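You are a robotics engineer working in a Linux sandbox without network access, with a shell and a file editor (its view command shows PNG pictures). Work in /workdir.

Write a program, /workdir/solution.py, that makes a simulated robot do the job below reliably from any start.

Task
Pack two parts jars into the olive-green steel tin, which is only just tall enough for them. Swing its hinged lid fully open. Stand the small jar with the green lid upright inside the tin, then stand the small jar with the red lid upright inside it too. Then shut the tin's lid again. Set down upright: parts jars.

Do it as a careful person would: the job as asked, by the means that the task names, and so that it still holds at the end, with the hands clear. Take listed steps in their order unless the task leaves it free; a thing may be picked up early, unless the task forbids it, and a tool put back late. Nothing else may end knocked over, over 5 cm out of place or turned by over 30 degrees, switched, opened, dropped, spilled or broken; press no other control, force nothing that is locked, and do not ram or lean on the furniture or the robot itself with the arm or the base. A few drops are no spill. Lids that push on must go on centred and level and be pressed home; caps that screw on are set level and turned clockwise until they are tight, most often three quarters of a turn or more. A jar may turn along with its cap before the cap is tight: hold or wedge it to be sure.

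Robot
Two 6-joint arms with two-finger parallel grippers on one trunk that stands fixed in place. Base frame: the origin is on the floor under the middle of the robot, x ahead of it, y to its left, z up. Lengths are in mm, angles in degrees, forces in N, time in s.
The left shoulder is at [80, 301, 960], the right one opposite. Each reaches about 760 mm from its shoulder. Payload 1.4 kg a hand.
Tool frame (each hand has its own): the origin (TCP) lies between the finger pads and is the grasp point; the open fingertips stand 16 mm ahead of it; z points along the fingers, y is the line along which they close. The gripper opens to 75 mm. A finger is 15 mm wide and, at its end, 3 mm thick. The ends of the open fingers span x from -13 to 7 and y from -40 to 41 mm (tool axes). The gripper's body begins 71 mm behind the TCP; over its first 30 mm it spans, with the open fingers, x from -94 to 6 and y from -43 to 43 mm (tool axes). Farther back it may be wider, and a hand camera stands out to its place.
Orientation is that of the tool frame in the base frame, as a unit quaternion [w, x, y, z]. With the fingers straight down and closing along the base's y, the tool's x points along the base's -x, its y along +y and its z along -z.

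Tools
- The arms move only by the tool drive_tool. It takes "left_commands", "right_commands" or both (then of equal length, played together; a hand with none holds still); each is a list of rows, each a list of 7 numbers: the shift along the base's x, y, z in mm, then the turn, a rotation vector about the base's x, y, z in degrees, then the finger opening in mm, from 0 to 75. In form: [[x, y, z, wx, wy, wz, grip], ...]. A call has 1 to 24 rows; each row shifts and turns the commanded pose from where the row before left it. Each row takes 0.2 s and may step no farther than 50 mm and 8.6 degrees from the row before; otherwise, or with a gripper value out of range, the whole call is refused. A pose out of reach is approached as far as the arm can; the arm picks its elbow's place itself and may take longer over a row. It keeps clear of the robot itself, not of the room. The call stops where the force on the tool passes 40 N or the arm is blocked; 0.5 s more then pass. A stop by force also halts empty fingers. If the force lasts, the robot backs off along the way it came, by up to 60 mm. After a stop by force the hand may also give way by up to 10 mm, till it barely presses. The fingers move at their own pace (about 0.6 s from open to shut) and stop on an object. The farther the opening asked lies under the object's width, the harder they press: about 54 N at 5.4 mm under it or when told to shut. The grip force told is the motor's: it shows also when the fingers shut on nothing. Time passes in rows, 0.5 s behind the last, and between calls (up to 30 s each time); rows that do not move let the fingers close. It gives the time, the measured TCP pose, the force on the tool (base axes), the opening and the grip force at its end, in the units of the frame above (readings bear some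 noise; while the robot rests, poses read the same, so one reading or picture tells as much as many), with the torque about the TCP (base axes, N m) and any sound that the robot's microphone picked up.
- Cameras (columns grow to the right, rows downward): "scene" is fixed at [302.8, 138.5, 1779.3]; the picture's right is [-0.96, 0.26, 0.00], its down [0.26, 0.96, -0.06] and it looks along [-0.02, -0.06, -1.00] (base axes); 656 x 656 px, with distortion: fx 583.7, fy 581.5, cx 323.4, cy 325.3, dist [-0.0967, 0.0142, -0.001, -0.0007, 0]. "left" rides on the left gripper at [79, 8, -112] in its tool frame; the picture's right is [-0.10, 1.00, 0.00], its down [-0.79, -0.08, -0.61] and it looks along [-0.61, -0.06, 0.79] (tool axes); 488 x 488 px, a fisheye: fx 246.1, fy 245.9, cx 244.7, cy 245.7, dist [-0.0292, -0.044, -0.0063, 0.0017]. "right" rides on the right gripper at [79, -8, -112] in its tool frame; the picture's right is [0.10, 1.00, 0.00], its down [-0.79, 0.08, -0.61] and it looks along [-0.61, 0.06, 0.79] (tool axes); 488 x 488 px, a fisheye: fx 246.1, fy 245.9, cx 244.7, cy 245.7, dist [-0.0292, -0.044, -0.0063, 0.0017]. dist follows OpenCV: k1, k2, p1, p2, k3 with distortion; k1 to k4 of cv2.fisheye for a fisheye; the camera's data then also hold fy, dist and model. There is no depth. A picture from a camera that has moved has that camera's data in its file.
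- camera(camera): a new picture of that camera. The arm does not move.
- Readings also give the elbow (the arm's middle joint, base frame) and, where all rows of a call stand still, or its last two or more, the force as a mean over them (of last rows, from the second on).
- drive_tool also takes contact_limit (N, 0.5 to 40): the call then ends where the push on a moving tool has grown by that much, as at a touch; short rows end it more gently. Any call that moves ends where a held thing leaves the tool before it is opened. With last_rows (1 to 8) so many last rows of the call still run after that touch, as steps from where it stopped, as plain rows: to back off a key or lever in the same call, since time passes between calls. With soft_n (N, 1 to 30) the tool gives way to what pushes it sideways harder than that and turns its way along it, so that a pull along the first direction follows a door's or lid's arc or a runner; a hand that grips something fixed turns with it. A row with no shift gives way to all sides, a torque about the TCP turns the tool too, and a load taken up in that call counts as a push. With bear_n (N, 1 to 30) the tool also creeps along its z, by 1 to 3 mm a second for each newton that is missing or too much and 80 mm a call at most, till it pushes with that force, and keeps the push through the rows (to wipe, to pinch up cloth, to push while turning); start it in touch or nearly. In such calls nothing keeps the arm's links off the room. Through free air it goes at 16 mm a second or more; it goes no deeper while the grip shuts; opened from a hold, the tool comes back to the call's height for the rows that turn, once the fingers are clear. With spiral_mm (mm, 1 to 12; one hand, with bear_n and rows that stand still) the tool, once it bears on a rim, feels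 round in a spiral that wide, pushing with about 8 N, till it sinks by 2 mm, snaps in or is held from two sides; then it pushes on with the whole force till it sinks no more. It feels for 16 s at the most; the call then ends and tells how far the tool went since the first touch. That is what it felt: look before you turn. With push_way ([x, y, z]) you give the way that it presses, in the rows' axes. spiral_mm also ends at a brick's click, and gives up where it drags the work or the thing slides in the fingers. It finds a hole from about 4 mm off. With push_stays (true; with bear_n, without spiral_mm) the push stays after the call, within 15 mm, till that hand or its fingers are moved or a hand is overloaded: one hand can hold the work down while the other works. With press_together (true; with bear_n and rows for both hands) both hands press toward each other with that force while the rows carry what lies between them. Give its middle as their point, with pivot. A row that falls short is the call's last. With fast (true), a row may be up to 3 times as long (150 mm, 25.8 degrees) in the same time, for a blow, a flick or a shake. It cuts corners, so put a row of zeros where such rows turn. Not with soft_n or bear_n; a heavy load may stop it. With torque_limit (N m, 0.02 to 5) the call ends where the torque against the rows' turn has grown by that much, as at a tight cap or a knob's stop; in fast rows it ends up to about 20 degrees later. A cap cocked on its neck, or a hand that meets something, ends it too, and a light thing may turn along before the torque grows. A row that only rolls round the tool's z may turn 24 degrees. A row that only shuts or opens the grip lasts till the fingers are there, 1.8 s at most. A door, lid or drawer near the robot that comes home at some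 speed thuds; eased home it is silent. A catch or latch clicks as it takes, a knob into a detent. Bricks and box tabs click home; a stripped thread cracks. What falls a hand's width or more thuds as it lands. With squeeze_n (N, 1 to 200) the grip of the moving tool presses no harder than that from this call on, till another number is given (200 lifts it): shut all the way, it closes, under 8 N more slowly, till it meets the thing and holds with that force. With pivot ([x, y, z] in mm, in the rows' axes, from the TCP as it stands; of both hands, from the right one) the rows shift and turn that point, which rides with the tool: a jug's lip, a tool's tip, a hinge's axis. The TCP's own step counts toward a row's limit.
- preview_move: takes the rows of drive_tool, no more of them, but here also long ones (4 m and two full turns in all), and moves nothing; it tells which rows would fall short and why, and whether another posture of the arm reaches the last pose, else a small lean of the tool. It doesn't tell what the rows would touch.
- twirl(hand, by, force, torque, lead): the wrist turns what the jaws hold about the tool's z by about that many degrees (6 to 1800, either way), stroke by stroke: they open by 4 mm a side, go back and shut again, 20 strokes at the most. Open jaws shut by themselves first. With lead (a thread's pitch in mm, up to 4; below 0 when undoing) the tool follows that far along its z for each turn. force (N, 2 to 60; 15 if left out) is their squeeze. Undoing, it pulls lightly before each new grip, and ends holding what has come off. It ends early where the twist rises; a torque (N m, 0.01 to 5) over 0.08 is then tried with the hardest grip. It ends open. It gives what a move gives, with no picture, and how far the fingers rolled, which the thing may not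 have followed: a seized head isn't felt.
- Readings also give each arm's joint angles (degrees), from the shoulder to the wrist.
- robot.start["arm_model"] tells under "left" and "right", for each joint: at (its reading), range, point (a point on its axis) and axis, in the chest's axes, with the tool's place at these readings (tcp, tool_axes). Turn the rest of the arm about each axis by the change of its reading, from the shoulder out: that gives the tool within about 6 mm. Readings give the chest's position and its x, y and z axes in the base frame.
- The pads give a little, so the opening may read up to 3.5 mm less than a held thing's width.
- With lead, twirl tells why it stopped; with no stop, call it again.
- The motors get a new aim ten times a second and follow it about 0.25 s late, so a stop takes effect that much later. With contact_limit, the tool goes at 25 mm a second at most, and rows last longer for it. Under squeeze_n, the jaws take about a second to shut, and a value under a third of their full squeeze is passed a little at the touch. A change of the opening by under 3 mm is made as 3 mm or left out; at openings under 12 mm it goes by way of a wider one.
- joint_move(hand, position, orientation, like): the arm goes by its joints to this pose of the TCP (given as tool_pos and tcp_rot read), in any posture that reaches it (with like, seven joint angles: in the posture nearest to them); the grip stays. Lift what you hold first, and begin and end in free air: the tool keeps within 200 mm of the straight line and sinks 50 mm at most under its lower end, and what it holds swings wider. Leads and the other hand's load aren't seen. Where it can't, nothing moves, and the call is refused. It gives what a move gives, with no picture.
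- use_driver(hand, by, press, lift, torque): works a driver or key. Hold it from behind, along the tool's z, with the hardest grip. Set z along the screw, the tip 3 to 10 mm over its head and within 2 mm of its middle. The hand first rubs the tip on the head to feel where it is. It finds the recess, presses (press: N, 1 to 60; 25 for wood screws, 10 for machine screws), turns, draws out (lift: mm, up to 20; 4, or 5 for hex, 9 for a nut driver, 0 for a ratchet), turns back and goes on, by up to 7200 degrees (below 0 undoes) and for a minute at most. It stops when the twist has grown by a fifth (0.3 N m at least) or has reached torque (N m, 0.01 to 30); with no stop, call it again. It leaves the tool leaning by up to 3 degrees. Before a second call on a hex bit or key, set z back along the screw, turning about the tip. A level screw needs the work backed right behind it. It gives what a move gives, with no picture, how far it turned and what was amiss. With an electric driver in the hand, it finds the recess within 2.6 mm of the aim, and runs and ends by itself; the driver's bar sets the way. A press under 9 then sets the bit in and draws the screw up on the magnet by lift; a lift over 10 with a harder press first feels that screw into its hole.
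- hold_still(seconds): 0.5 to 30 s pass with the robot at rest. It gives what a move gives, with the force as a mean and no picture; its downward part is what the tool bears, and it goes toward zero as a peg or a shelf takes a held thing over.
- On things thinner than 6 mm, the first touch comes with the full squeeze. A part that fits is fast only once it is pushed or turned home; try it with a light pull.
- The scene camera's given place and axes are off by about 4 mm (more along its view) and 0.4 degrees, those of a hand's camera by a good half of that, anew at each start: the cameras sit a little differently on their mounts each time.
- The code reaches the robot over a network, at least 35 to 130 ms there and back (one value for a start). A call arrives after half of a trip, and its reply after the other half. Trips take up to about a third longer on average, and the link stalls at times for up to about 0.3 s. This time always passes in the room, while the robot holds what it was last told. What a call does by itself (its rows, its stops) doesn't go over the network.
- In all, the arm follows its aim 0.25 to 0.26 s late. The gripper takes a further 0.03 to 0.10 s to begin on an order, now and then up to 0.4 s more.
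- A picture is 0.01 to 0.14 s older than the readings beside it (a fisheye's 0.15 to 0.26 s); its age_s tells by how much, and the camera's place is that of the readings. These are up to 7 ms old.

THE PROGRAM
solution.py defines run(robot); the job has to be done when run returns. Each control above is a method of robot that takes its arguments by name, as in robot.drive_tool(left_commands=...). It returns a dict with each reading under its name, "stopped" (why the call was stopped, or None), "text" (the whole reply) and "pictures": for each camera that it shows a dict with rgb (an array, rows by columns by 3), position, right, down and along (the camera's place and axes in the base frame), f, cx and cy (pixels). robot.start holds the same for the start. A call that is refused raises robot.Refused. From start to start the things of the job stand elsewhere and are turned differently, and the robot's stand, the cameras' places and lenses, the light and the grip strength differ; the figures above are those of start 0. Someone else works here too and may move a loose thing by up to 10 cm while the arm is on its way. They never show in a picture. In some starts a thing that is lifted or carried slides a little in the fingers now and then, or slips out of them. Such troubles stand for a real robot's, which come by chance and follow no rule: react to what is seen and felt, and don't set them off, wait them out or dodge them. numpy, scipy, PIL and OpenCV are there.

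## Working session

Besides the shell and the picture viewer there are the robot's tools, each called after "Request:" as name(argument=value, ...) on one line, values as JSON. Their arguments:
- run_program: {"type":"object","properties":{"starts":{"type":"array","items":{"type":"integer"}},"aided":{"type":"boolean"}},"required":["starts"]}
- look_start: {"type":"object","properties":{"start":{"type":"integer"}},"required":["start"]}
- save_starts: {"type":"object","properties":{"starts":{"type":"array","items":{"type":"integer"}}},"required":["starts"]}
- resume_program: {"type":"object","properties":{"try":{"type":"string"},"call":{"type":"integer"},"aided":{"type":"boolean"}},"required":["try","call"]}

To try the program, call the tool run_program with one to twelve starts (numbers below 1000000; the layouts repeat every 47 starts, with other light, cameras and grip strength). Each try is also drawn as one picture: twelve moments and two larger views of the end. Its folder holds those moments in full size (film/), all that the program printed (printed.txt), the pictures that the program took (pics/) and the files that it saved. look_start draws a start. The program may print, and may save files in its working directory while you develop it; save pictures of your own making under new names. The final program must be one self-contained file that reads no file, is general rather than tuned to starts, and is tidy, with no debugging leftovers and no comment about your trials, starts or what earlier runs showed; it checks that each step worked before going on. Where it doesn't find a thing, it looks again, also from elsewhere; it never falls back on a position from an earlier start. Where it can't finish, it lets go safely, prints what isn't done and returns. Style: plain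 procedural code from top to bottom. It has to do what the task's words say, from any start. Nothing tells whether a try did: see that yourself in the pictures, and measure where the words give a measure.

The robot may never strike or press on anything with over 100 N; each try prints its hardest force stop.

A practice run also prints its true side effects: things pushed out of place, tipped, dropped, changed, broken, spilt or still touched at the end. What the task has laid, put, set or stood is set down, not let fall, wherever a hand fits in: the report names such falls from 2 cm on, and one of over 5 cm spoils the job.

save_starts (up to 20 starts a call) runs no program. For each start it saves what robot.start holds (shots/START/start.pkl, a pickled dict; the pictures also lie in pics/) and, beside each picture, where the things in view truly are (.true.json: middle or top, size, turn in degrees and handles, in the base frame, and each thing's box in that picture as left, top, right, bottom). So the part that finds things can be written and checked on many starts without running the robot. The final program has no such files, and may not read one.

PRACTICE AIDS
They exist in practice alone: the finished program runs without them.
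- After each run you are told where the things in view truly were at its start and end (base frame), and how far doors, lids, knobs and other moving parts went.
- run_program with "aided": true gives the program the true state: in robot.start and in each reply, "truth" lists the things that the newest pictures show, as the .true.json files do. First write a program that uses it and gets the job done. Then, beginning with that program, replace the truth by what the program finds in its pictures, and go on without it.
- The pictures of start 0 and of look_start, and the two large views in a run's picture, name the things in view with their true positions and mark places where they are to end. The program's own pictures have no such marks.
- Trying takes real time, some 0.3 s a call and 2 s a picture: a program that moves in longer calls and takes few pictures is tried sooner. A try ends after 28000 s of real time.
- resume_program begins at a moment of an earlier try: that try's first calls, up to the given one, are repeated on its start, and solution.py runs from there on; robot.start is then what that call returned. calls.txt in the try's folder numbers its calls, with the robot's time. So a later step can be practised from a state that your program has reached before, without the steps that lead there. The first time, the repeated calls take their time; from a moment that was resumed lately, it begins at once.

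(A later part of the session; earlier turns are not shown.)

View /workdir/dev/m0.png

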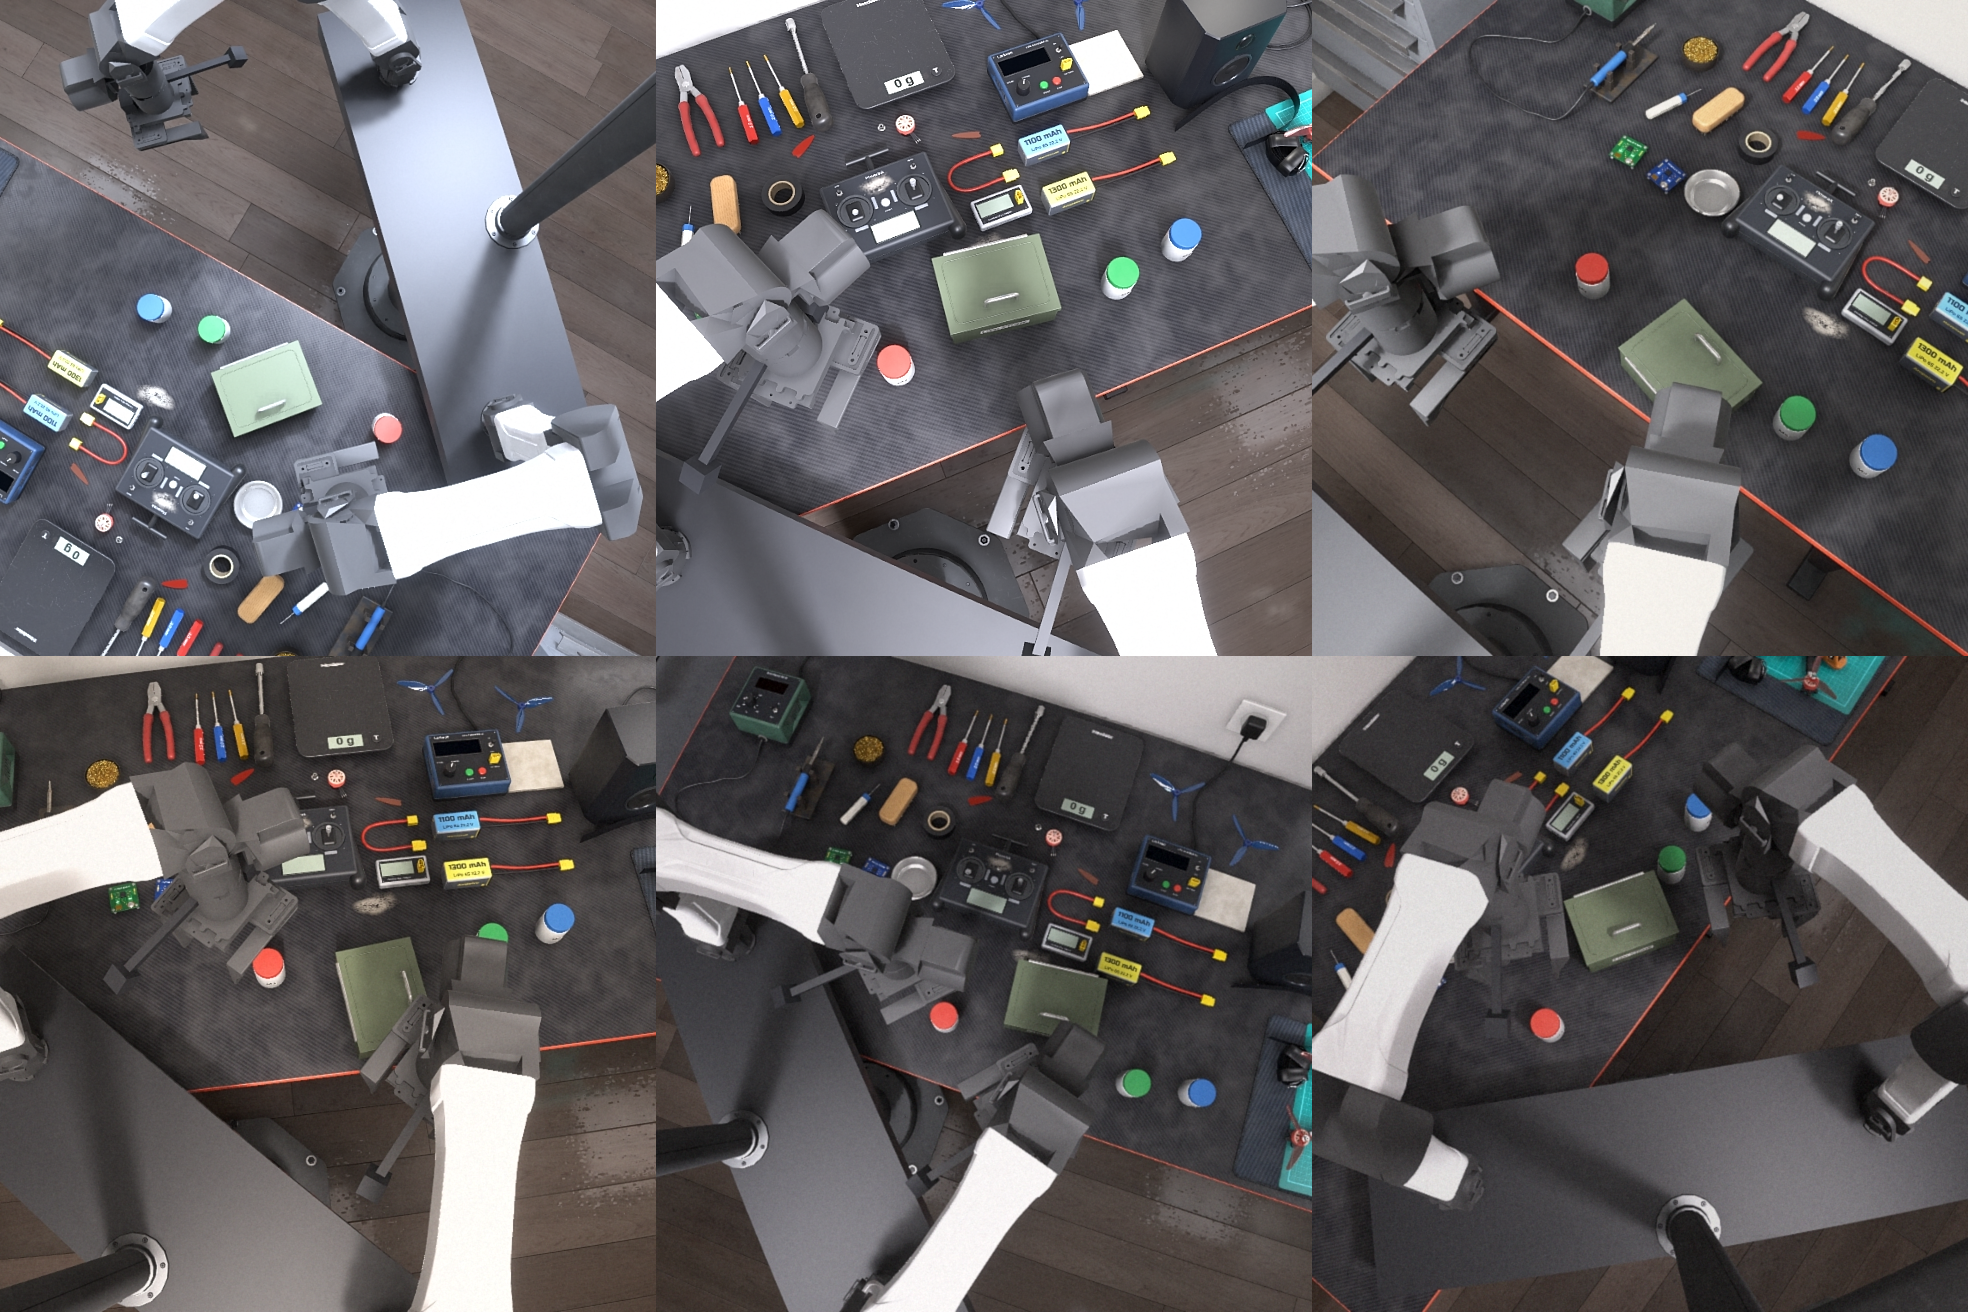

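View /workdir/dev/m24.png

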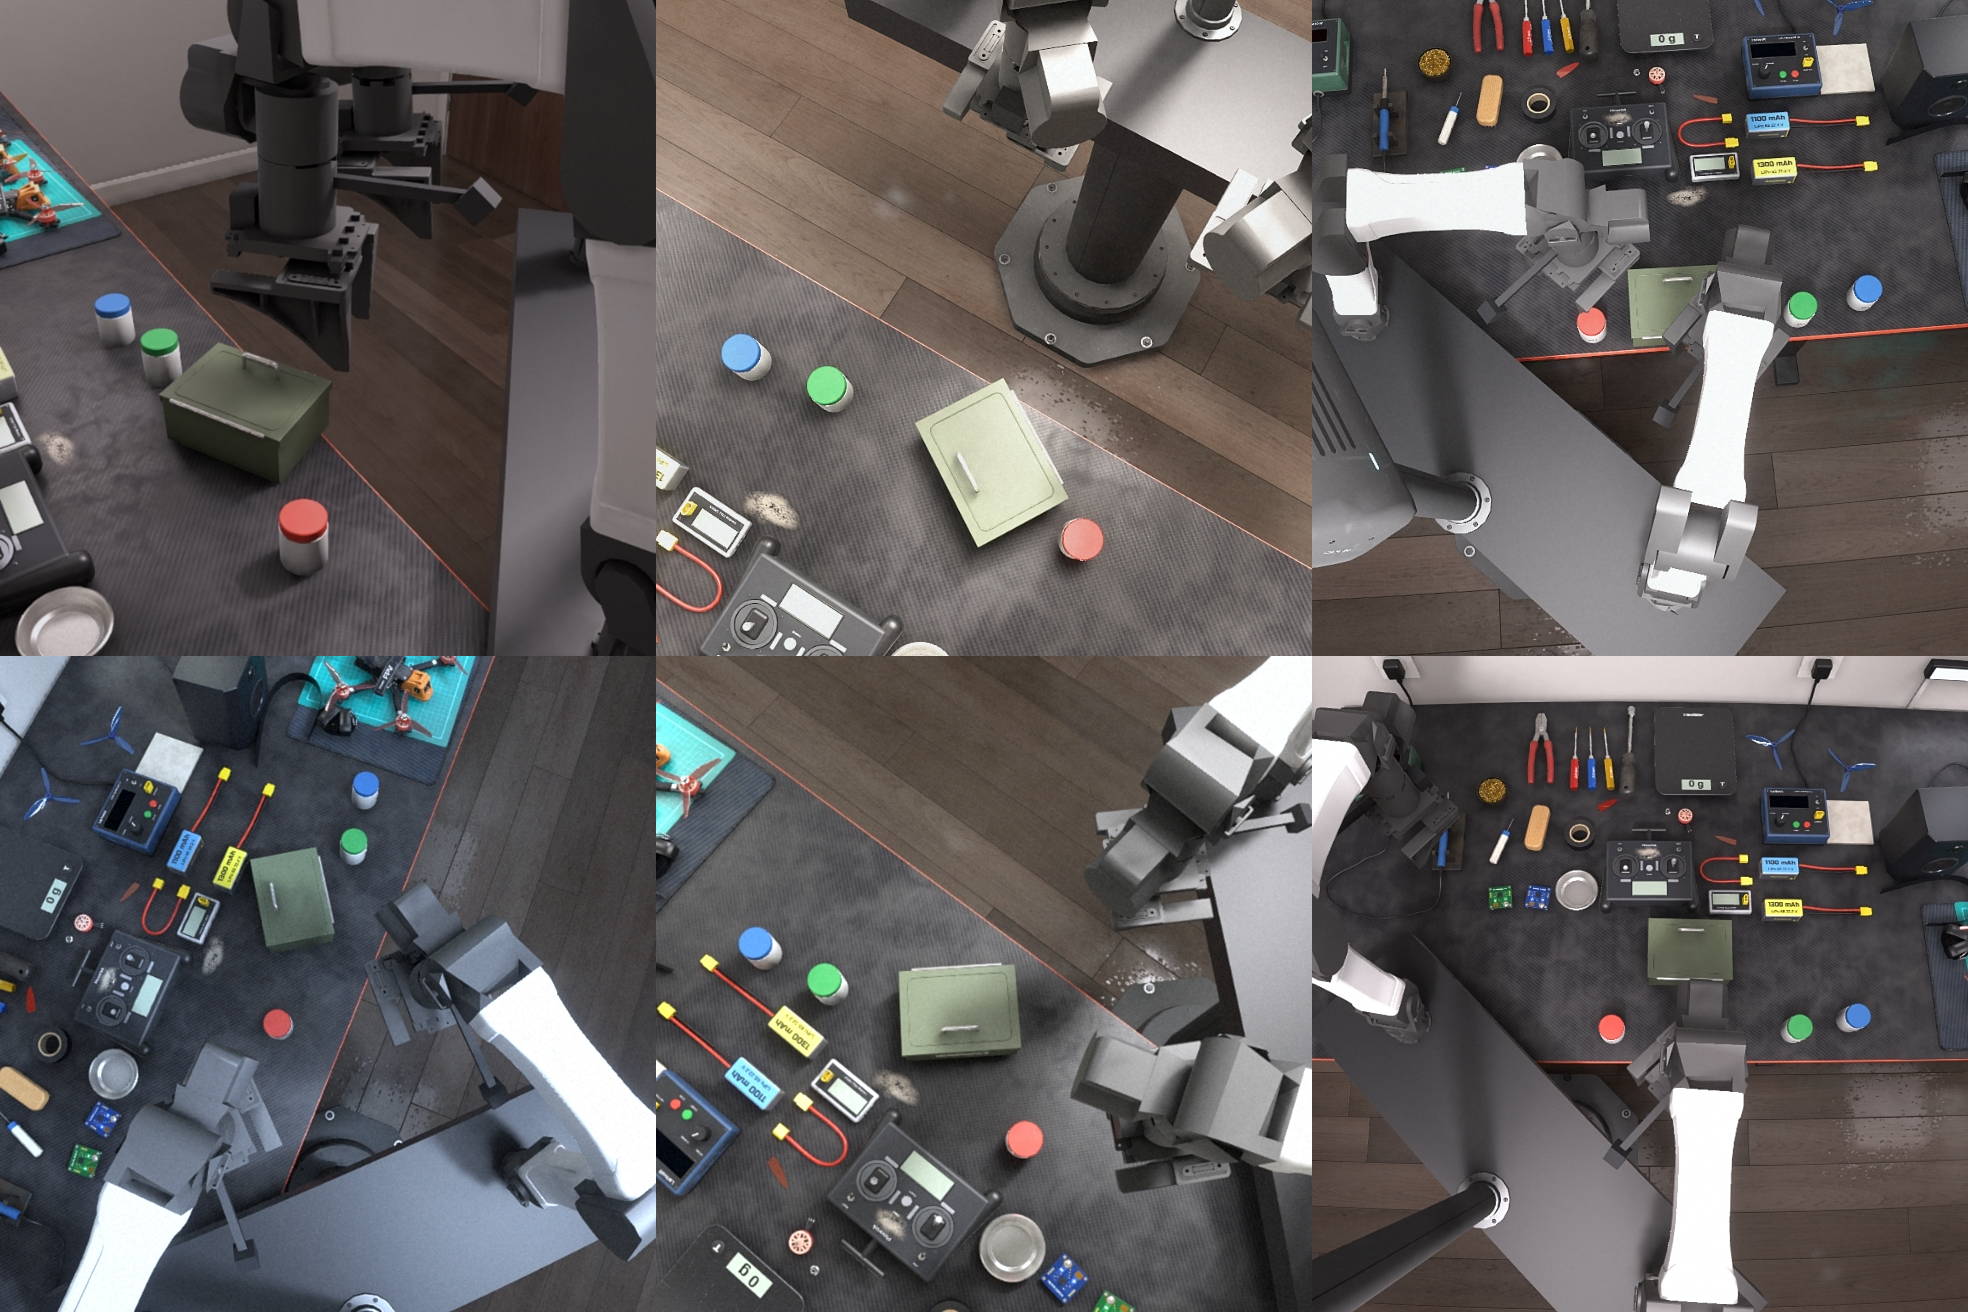

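```bash
cd /workdir; python3 -c "
import pickle,numpy as np,cv2
ims=[]
for s in [1,5,24,13,15,25]:
    d=pickle.load(open(f'shots/{s}/start.pkl','rb'))['pictures']
    ims.append(cv2.resize(d['left']['rgb'],(650,650),interpolation=cv2.INTER_CUBIC))
cv2.imwrite(f'dev/h.png',np.vstack([np.hstack(ims[:3]),np.hstack(ims[3:])])[:,:,::-1])
"
```

```text
(no output)
```

View /workdir/dev/h.png

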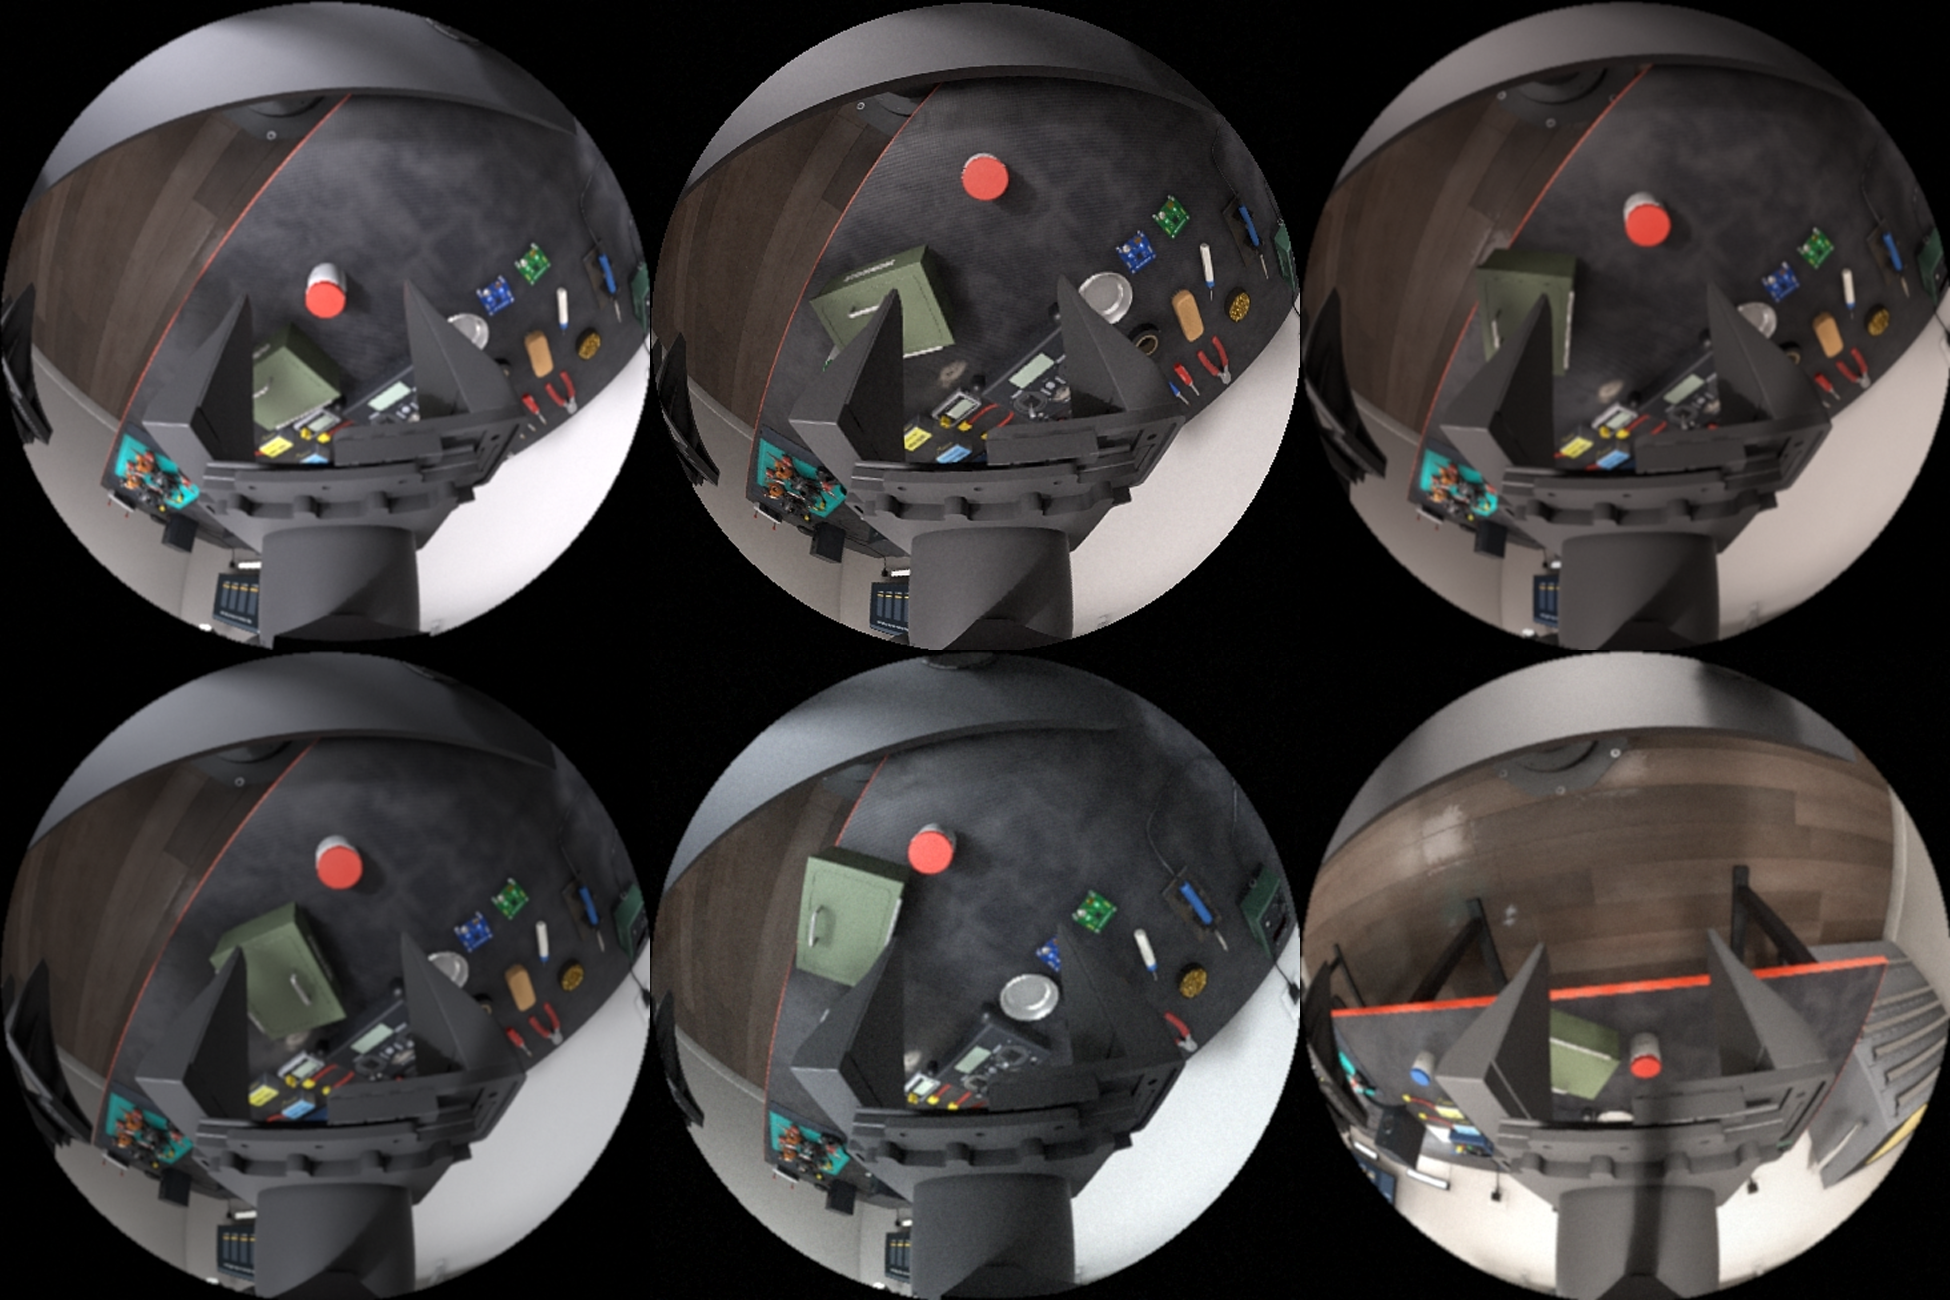

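```bash
cd /workdir; python3 -c "
import pickle,numpy as np,cv2
d=pickle.load(open(f'shots/24/start.pkl','rb'))['pictures']
a=cv2.resize(d['scene']['rgb'][20:600,100:540],None,fx=2.4,fy=2.4,interpolation=cv2.INTER_CUBIC)
a=(255*(a/255.)**0.7).astype(np.uint8)
cv2.imwrite(f'dev/h.png',a[:,:,::-1])
for s in range(40):
    d=pickle.load(open(f'shots/{s}/start.pkl','rb'))
    print(s,d['pictures']['scene']['along'],d['pictures']['left']['f'],d['pictures']['left']['rgb'].shape,d['pictures']['left']['model'],d['pictures']['scene']['rgb'].shape,d['left_tcp_rot'],d['right_tcp_rot'],d['chest position'])
"
```

```text
0 [-0.0168 -0.062  -0.9979] 246.1 (488, 488, 3) fisheye (656, 656, 3) [0.001, 0.004, 1.0, 0.003] [0.002, 0.0, 1.0, -0.003] [-0.0, 0.2, 960.0]
1 [ 0.2533  0.1058 -0.9616] 246.1 (488, 488, 3) fisheye (656, 656, 3) [0.001, 0.002, 1.0, -0.002] [0.002, -0.002, 1.0, -0.001] [0.2, -0.1, 960.0]
2 [ 0.3041  0.2416 -0.9215] 246.1 (488, 488, 3) fisheye (656, 656, 3) [0.001, 0.003, 1.0, -0.005] [0.003, -0.001, 1.0, 0.006] [-0.0, 0.0, 960.1]
3 [ 0.236   0.1853 -0.9539] 246.1 (488, 488, 3) fisheye (656, 656, 3) [-0.001, 0.001, 1.0, -0.003] [-0.002, -0.002, 1.0, 0.003] [-0.1, 0.1, 960.1]
4 [ 0.0873  0.1808 -0.9796] 246.1 (488, 488, 3) fisheye (656, 656, 3) [0.003, 0.002, 1.0, 0.001] [-0.001, -0.002, 1.0, 0.004] [-0.0, -0.1, 960.1]
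5 [ 0.2264 -0.034  -0.9734] 246.1 (488, 488, 3) fisheye (656, 656, 3) [0.001, 0.002, 1.0, -0.006] [0.0, -0.003, 1.0, 0.005] [-0.2, 0.0, 959.9]
6 [-0.3684  0.1027 -0.924 ] 246.1 (488, 488, 3) fisheye (656, 656, 3) [-0.001, 0.001, 1.0, -0.003] [0.002, -0.001, 1.0, 0.002] [0.2, -0.2, 960.1]
7 [-0.133  -0.1892 -0.9729] 246.1 (488, 488, 3) fisheye (656, 656, 3) [-0.002, 0.0, 1.0, -0.004] [0.003, -0.002, 1.0, -0.002] [-0.2, 0.0, 960.0]
8 [ 0.063  0.09  -0.994] 246.1 (488, 488, 3) fisheye (656, 656, 3) [-0.001, 0.001, 1.0, -0.005] [-0.001, 0.0, 1.0, 0.003] [-0.1, 0.1, 960.0]
9 [-0.2901 -0.0668 -0.9547] 246.1 (488, 488, 3) fisheye (656, 656, 3) [-0.002, -0.001, 1.0, -0.003] [-0.001, -0.003, 1.0, 0.002] [-0.1, -0.2, 959.9]
10 [ 0.1012  0.3543 -0.9296] 246.1 (488, 488, 3) fisheye (656, 656, 3) [0.003, 0.0, 1.0, 0.002] [0.003, -0.002, 1.0, -0.001] [0.0, -0.0, 960.2]
11 [-0.3312  0.0948 -0.9388] 246.1 (488, 488, 3) fisheye (656, 656, 3) [0.003, 0.0, 1.0, 0.0] [0.001, -0.003, 1.0, -0.002] [-0.1, 0.0, 959.8]
12 [-0.1453  0.1357 -0.98  ] 246.1 (488, 488, 3) fisheye (656, 656, 3) [-0.001, 0.003, 1.0, -0.003] [-0.002, -0.002, 1.0, 0.003] [0.0, -0.1, 959.9]
13 [-0.3792 -0.1445 -0.914 ] 246.1 (488, 488, 3) fisheye (656, 656, 3) [0.003, 0.0, 1.0, 0.002] [0.0, -0.002, 1.0, 0.004] [0.1, -0.0, 960.0]
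14 [-0.0756  0.2027 -0.9763] 246.1 (488, 488, 3) fisheye (656, 656, 3) [0.001, 0.001, 1.0, -0.002] [0.003, 0.001, 1.0, 0.004] [0.0, -0.1, 959.8]
15 [ 0.3043 -0.0417 -0.9517] 246.1 (488, 488, 3) fisheye (656, 656, 3) [0.002, 0.0, 1.0, -0.003] [0.002, -0.002, 1.0, 0.002] [0.1, -0.0, 960.0]
16 [-0.0856 -0.1963 -0.9768] 246.1 (488, 488, 3) fisheye (656, 656, 3) [0.0, 0.0, 1.0, -0.006] [-0.001, -0.002, 1.0, 0.004] [0.1, -0.1, 959.9]
17 [-0.0842  0.0443 -0.9955] 246.1 (488, 488, 3) fisheye (656, 656, 3) [-0.005, 0.0, 1.0, -0.003] [0.004, -0.002, 1.0, 0.002] [0.0, -0.1, 959.8]
18 [-0.0656 -0.2334 -0.9702] 246.1 (488, 488, 3) fisheye (656, 656, 3) [0.003, 0.001, 1.0, 0.002] [0.003, -0.001, 1.0, -0.001] [0.0, -0.2, 959.9]
19 [ 0.1665 -0.0568 -0.9844] 246.1 (488, 488, 3) fisheye (656, 656, 3) [0.0, 0.001, 1.0, -0.004] [0.002, -0.001, 1.0, 0.004] [-0.0, -0.1, 960.0]
20 [-0.2271  0.0481 -0.9727] 246.1 (488, 488, 3) fisheye (656, 656, 3) [0.002, -0.002, 1.0, 0.003] [0.002, -0.002, 1.0, -0.001] [-0.2, 0.0, 959.9]
21 [ 0.0928 -0.1736 -0.9804] 246.1 (488, 488, 3) fisheye (656, 656, 3) [0.004, 0.0, 1.0, -0.003] [0.01, -0.001, 1.0, 0.004] [0.0, 0.0, 959.9]
22 [-0.0739  0.2339 -0.9694] 246.1 (488, 488, 3) fisheye (656, 656, 3) [0.0, 0.002, 1.0, -0.003] [-0.004, -0.003, 1.0, 0.003] [-0.0, -0.0, 960.0]
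23 [-0.0662  0.1319 -0.989 ] 246.1 (488, 488, 3) fisheye (656, 656, 3) [0.002, 0.003, 1.0, 0.004] [-0.003, -0.005, 1.0, -0.003] [-0.0, -0.1, 959.9]
24 [ 0.185  -0.8081 -0.5593] 246.1 (488, 488, 3) fisheye (656, 656, 3) [0.004, 0.001, 1.0, 0.002] [-0.001, -0.003, 1.0, 0.006] [-0.0, -0.2, 960.1]
25 [-0.2381 -0.1406 -0.961 ] 246.1 (488, 488, 3) fisheye (656, 656, 3) [0.002, 0.0, 1.0, -0.005] [0.005, 0.0, 1.0, 0.001] [-0.0, 0.2, 959.9]
26 [ 0.1966  0.169  -0.9658] 246.1 (488, 488, 3) fisheye (656, 656, 3) [0.003, 0.001, 1.0, 0.002] [0.0, -0.002, 1.0, 0.004] [0.1, 0.1, 960.0]
27 [ 0.1582 -0.0664 -0.9852] 246.1 (488, 488, 3) fisheye (656, 656, 3) [-0.002, 0.003, 1.0, 0.006] [-0.008, 0.0, 1.0, 0.003] [-0.1, -0.0, 960.1]
28 [-0.0287 -0.2485 -0.9682] 246.1 (488, 488, 3) fisheye (656, 656, 3) [-0.002, 0.002, 1.0, -0.003] [0.003, -0.001, 1.0, 0.001] [-0.2, 0.2, 959.9]
29 [ 0.164   0.1617 -0.9731] 246.1 (488, 488, 3) fisheye (656, 656, 3) [0.0, -0.002, 1.0, 0.006] [0.003, -0.002, 1.0, 0.001] [-0.1, 0.2, 960.0]
30 [ 0.2684 -0.1205 -0.9557] 246.1 (488, 488, 3) fisheye (656, 656, 3) [0.004, 0.002, 1.0, 0.0] [-0.002, -0.002, 1.0, 0.003] [-0.1, -0.1, 960.0]
31 [ 0.1215  0.1551 -0.9804] 246.1 (488, 488, 3) fisheye (656, 656, 3) [0.004, 0.002, 1.0, 0.0] [-0.001, -0.005, 1.0, 0.003] [0.0, 0.1, 959.9]
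32 [-0.323   0.2075 -0.9234] 246.1 (488, 488, 3) fisheye (656, 656, 3) [0.001, 0.002, 1.0, -0.004] [0.0, -0.002, 1.0, 0.009] [0.1, 0.0, 959.9]
33 [ 0.0769 -0.0159 -0.9969] 246.1 (488, 488, 3) fisheye (656, 656, 3) [0.002, 0.001, 1.0, 0.002] [-0.003, -0.002, 1.0, 0.002] [-0.1, -0.1, 959.9]
34 [-0.2379  0.1065 -0.9654] 246.1 (488, 488, 3) fisheye (656, 656, 3) [0.001, 0.0, 1.0, -0.004] [0.003, -0.002, 1.0, -0.001] [-0.1, 0.1, 959.8]
35 [-0.1693  0.3311 -0.9283] 246.1 (488, 488, 3) fisheye (656, 656, 3) [0.004, 0.001, 1.0, 0.002] [0.001, 0.0, 1.0, 0.003] [0.0, -0.0, 960.0]
36 [-0.3775  0.0518 -0.9246] 246.1 (488, 488, 3) fisheye (656, 656, 3) [0.0, 0.0, 1.0, 0.004] [-0.001, -0.002, 1.0, 0.003] [0.2, 0.0, 960.1]
37 [ 0.0348  0.2704 -0.9621] 246.1 (488, 488, 3) fisheye (656, 656, 3) [0.0, 0.0, 1.0, -0.006] [0.004, -0.003, 1.0, 0.001] [0.1, -0.0, 959.9]
38 [ 0.1454  0.2824 -0.9482] 246.1 (488, 488, 3) fisheye (656, 656, 3) [-0.001, 0.0, 1.0, -0.004] [0.004, -0.002, 1.0, 0.001] [0.1, 0.0, 959.9]
39 [-0.2518  0.0768 -0.9647] 246.1 (488, 488, 3) fisheye (656, 656, 3) [-0.001, 0.002, 1.0, -0.003] [0.007, -0.002, 1.0, 0.0] [0.1, -0.1, 959.9]
```

View /workdir/dev/h.png

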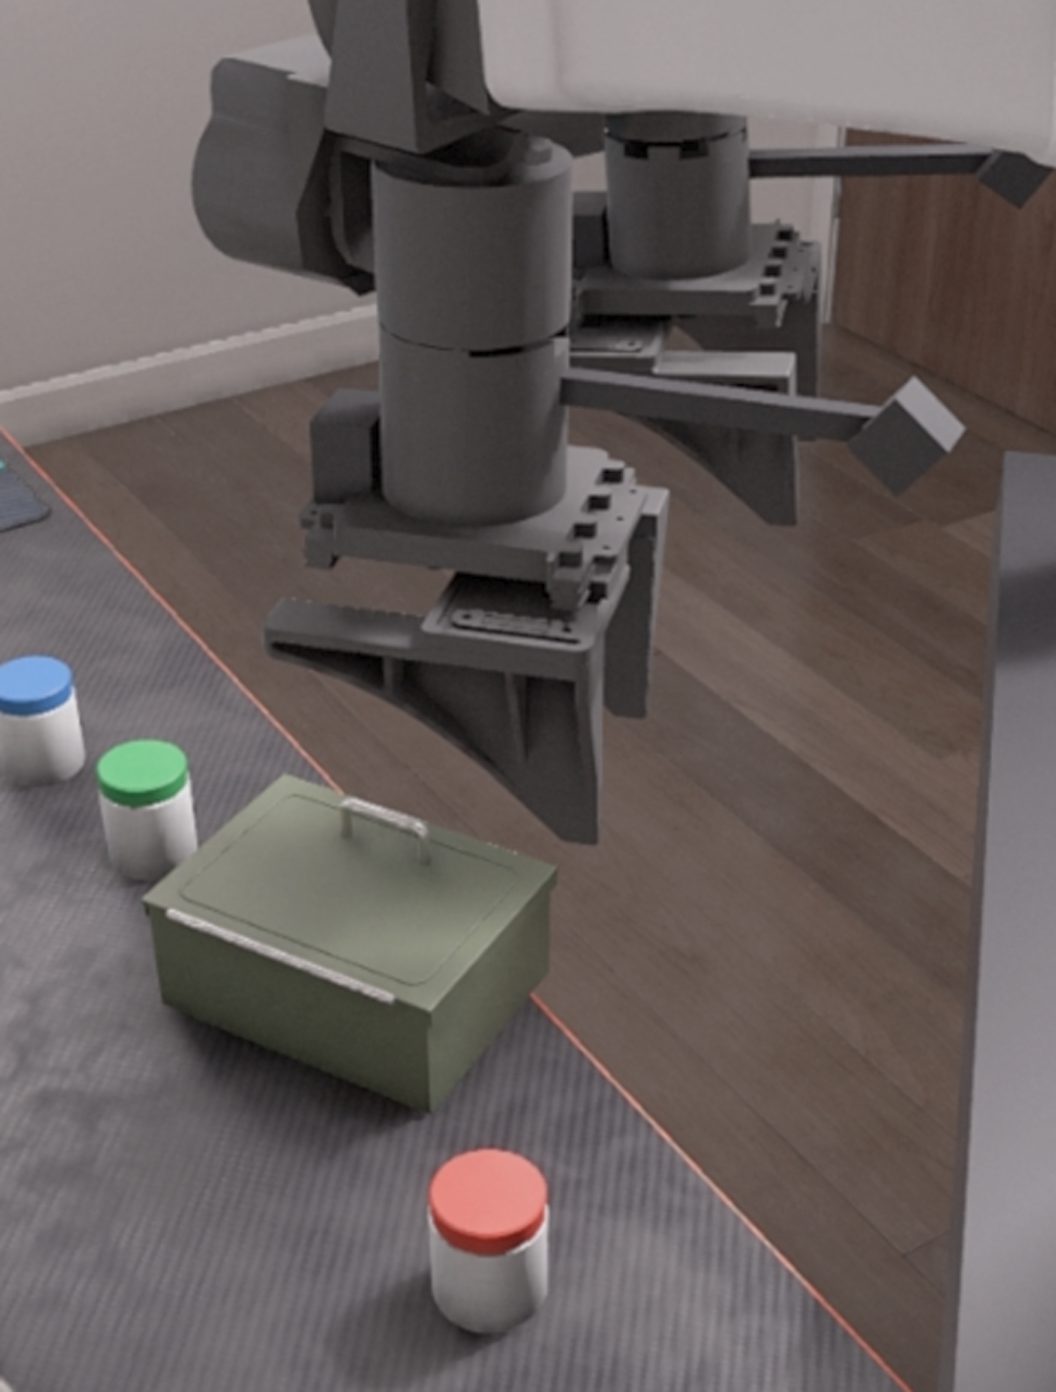

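```bash
cd /workdir; cat > dev/kin.py <<'E'
import pickle,numpy as np
from scipy.spatial.transform import Rotation as Rot
np.set_printoptions(precision=2,suppress=True,linewidth=160)
def fk_poe(m,q):
    R=np.eye(3);p=np.zeros(3);pts=[]
    for a,pt,ax,qq in zip(m['at'],m['point'],m['axis'],q):
        pts.append((R@pt+p,R@np.array(ax)))
        Ri=Rot.from_rotvec(np.radians(qq-a)*np.array(ax)).as_matrix()
        pi=np.array(pt)-Ri@pt
        p=R@pi+p;R=R@Ri
    return R@m['tcp']+p,R@np.array(m['tool_axes']).T,pts
if __name__=='__main__':
  for s in [0,1,7]:
    d=pickle.load(open(f'shots/{s}/start.pkl','rb'))
    for h in ['left','right']:
        m=d['arm_model'][h]
        p,R,pts=fk_poe(m,[0,0,0,90,90,90,0])
        print(h,p,R.ravel());print('   ',[ (np.round(a,1).tolist(),np.round(b,2).tolist()) for a,b in pts])
E
python3 dev/kin.py
```

```text
left [280.94 300.01  83.68] [-1. -0.  0. -0.  1.  0. -0.  0. -1.]
    [([60.0, 300.0, -40.9], [0.0, 0.0, -1.0]), ([80.0, 300.0, 0.0], [0.0, 1.0, 0.0]), ([80.0, 300.0, 0.0], [0.0, 0.0, 0.0]), ([80.0, 300.0, 264.0], [0.0, 1.0, 0.0]), ([325.0, 300.0, 324.0], [0.0, 1.0, 0.0]), ([364.4, 300.0, 250.0], [1.0, -0.0, 0.0]), ([325.0, 300.0, 214.7], [-0.0, -0.0, 1.0])]
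right [ 280.98 -300.     83.69] [-1.  0.  0. -0.  1.  0. -0.  0. -1.]
    [([60.0, -300.0, -40.9], [0.0, 0.0, 1.0]), ([80.0, -299.9, 0.0], [0.0, 1.0, 0.0]), ([80.0, -299.9, 0.0], [0.0, 0.0, 0.0]), ([80.0, -300.0, 264.0], [0.0, 1.0, -0.0]), ([324.9, -300.0, 324.1], [0.0, 1.0, 0.0]), ([364.4, -300.0, 250.1], [-1.0, 0.0, -0.0]), ([324.9, -300.0, 214.8], [0.0, 0.0, -1.0])]
left [281.04 300.02  83.69] [-1.  0. -0.  0.  1.  0.  0.  0. -1.]
    [([60.0, 300.0, -40.9], [0.0, 0.0, -1.0]), ([80.0, 300.0, 0.0], [0.0, 1.0, 0.0]), ([80.0, 300.0, 0.0], [0.0, 0.0, 0.0]), ([80.0, 299.9, 264.0], [0.0, 1.0, -0.0]), ([325.1, 299.9, 324.0], [0.0, 1.0, -0.0]), ([364.5, 300.0, 250.0], [1.0, -0.0, -0.0]), ([325.0, 299.9, 214.7], [0.0, -0.0, 1.0])]
right [ 281.   -300.01   83.7 ] [-1.  0. -0.  0.  1.  0.  0.  0. -1.]
    [([60.0, -300.0, -40.9], [0.0, 0.0, 1.0]), ([80.0, -300.0, -0.0], [0.0, 1.0, 0.0]), ([80.0, -300.0, -0.0], [0.0, 0.0, 0.0]), ([80.0, -300.0, 264.0], [0.0, 1.0, -0.0]), ([325.0, -300.0, 323.9], [0.0, 1.0, -0.0]), ([364.5, -300.0, 250.0], [-1.0, 0.0, 0.0]), ([325.0, -300.0, 214.6], [-0.0, 0.0, -1.0])]
left [281.04 299.98  83.69] [-1.  0.  0.  0.  1. -0. -0. -0. -1.]
    [([60.0, 300.0, -40.9], [0.0, 0.0, -1.0]), ([80.0, 299.9, 0.0], [-0.0, 1.0, 0.0]), ([80.0, 299.9, 0.0], [0.0, 0.0, 0.0]), ([80.0, 300.0, 264.0], [-0.0, 1.0, 0.0]), ([325.0, 299.9, 324.0], [-0.0, 1.0, 0.0]), ([364.5, 300.0, 250.0], [1.0, 0.0, 0.0]), ([325.0, 300.0, 214.7], [-0.0, 0.0, 1.0])]
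right [ 280.97 -300.03   83.68] [-1.  0. -0.  0.  1.  0.  0.  0. -1.]
    [([60.0, -300.0, -40.9], [0.0, 0.0, 1.0]), ([80.0, -299.9, 0.0], [0.0, 1.0, 0.0]), ([80.0, -299.9, 0.0], [0.0, 0.0, 0.0]), ([80.0, -300.0, 264.0], [0.0, 1.0, 0.0]), ([325.0, -299.9, 323.9], [0.0, 1.0, 0.0]), ([364.5, -300.0, 250.0], [-1.0, 0.0, 0.0]), ([325.0, -300.0, 214.6], [-0.0, 0.0, -1.0])]
```

```bash
cd /workdir; cat > dev/base.py <<'E'
import pickle, time
import numpy as np, cv2
from scipy.spatial.transform import Rotation as Rot
np.set_printoptions(precision=1,suppress=True,linewidth=170)
BASE={'left':np.array([60.,300,960]),'right':np.array([60.,-300,960])}
def ik(h,p,R):
    p=np.asarray(p,float);x=R[...,:,0];z=R[...,:,2]
    w6=p-44*x-166.3*z-BASE[h]
    q1=np.arctan2(w6[...,1],w6[...,0])
    e=np.stack([np.cos(q1),np.sin(q1),0*q1],-1);n=np.stack([-np.sin(q1),np.cos(q1),0*q1],-1)
    zr=(z*e).sum(-1);zn=(z*n).sum(-1)
    pit=np.arctan2(zr,z[...,2])%(2*np.pi)
    r=np.hypot(w6[...,0],w6[...,1])-20-74*np.sin(pit);v=w6[...,2]-74*np.cos(pit)
    L1,L2,off=264.,np.hypot(245,60),np.arctan2(60,245)
    D=np.hypot(r,v);c=(D*D-L1*L1-L2*L2)/(2*L1*L2);b=np.arccos(np.clip(c,-1,1))
    q2=np.arctan2(r,v)-np.arctan2(L2*np.sin(b),L1+L2*np.cos(b));q4=b+off;q5=pit-q2-q4
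    q6=np.arcsin(np.clip(zn,-1,1))
    x0=np.cos(pit)[...,None]*e-np.sin(pit)[...,None]*np.array([0,0,1.]);y0=np.cross(z,x0)
    q7=np.arctan2((x*y0).sum(-1),(x*x0).sum(-1))
    return np.degrees(np.stack([q1,q2,q4,q5,q6,q7],-1)),L1+L2-D
def qR(q): return Rot.from_quat([q[1],q[2],q[3],q[0]]).as_matrix()
def Rq(R):
    q=Rot.from_matrix(R).as_quat();return [q[3],q[0],q[1],q[2]]
def rv(v): return Rot.from_rotvec(np.radians(v)).as_matrix()
def vr(R): return np.degrees(Rot.from_matrix(R).as_rotvec())
DOWN=np.diag([-1.,1,-1])
def orient(yaw,tilt=0,side=0): return rv([0,0,yaw])@rv([side,0,0])@rv([0,-tilt,0])@DOWN
class S: pass
LOG=[]
def note(r,tag=''):
    S.r=r
    LOG.append({k:v for k,v in r.items() if k!='pictures'}|{'tag':tag})
    return r
def pose(h): return np.array(S.r[h+'_tool_pos']),qR(S.r[h+'_tcp_rot'])
def begin(robot):
    S.robot=robot;S.r=robot.start;S.cmd={h:pose(h) for h in BASE};S.g={h:75. for h in BASE};S.n=0
def path(h,pts,grip=None,step=25,astep=7,hold=0,tag='',**kw):
    p,R=S.cmd[h];rows=[]
    if grip is not None:S.g[h]=grip
    for p2,R2 in pts:
        d=np.array(p2)-p;w=vr(R2@R.T);n=max(1,int(np.ceil(max(np.linalg.norm(d)/step,np.linalg.norm(w)/astep))))
        rows+=[[*(d/n),*(w/n),S.g[h]]]*n;p,R=np.array(p2,float),R2
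    rows+=[[0]*6+[S.g[h]]]*hold
    for i in range(0,len(rows),24):
        r=note(S.robot.drive_tool(**{h+'_commands':[[float(a) for a in b] for b in rows[i:i+24]]},**kw),tag)
        if r['stopped']: print('STOP',r['stopped']);break
    S.cmd[h]=(p,R);pm,Rm=pose(h)
    print(f"{tag:10s} t={r['t']:.1f} cmd",p,'err',pm-p,'rot',vr(Rm@R.T),'F',np.array(r[h+'_force']),'w',r[h+'_width'],r[h+'_gripper_force'],'q',r[h+'_joint angles'])
    return r
def snap(c,tag=''):
    r=S.robot.camera(camera=c);S.n+=1
    pickle.dump({'pic':r['pictures'][c],'cam':c,'r':{k:v for k,v in S.r.items() if k!='pictures'},'truth':r.get('truth'),'tag':tag},open(f'snap{S.n:03d}.pkl','wb'))
    return r
def things(r):
    t=r['truth']
    if isinstance(t,dict): t=t.get('things',t)
    return {a['name']+('_top' if 'top' in a else ''):a for a in t}
E
cat > dev/e1.py <<'E'
def run(robot):
    begin(robot)
    print(type(robot.start['truth']),str(robot.start['truth'])[:300])
    T=things(robot.start);L=T['battery tin lid']
    piv=np.array(L['pivot']);hd=np.array(L['handles'][0]);ax=np.array(L['axis']);ax/=np.linalg.norm(ax)
    print(L)
    r=path('right',[([250,-420,1050],orient(-30))],step=40,tag='park')
    print(r['text']);print(r.keys(), r['pictures'].keys())
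    h='left'
    yaw=np.degrees(np.arctan2(ax[1],ax[0]));yaw=(yaw+90)%180-90
    R=orient(yaw)
    for dz in (150,90,40):
        path(h,[(hd+[0,0,dz],R)],tag='above');print(ik(h,*pose(h)))
        r=snap(h)
    print(r['text'],r.keys())
    path(h,[(hd+[0,0,40],R)],tag='still',hold=3)
    snap('scene')
    path(h,[(hd+[0,0,12],R)],grip=40,step=10,tag='down');snap(h)
    path(h,[(hd+[0,0,12],R)],grip=0,hold=5,squeeze_n=10,tag='shut');snap(h)
    def arc(a): return piv+rv(ax*a)@(hd-piv)+[0,0,12]
    for a0,a1 in ((0,20),(20,45)):
        path(h,[(arc(a),R) for a in np.linspace(a0,a1,6)[1:]],tag='arc');r=snap('scene');print({k:(v.get('now'),v.get('centre'),v.get('yaw'),v.get('tilt')) for k,v in things(r).items() if 'tin' in k});snap(h)
    r=path(h,[(arc(45),R)],grip=20,hold=3,tag='open');print(r['text'])
    r=path(h,[(arc(45)+[0,0,60],R)],tag='up');print(r['text'])
    r=snap('scene');print({k:(v.get('now'),v.get('centre'),v.get('yaw'),v.get('tilt')) for k,v in things(r).items() if 'tin' in k});snap(h)
E
cat dev/base.py dev/e1.py > solution.py
```

```text
(no output)
```

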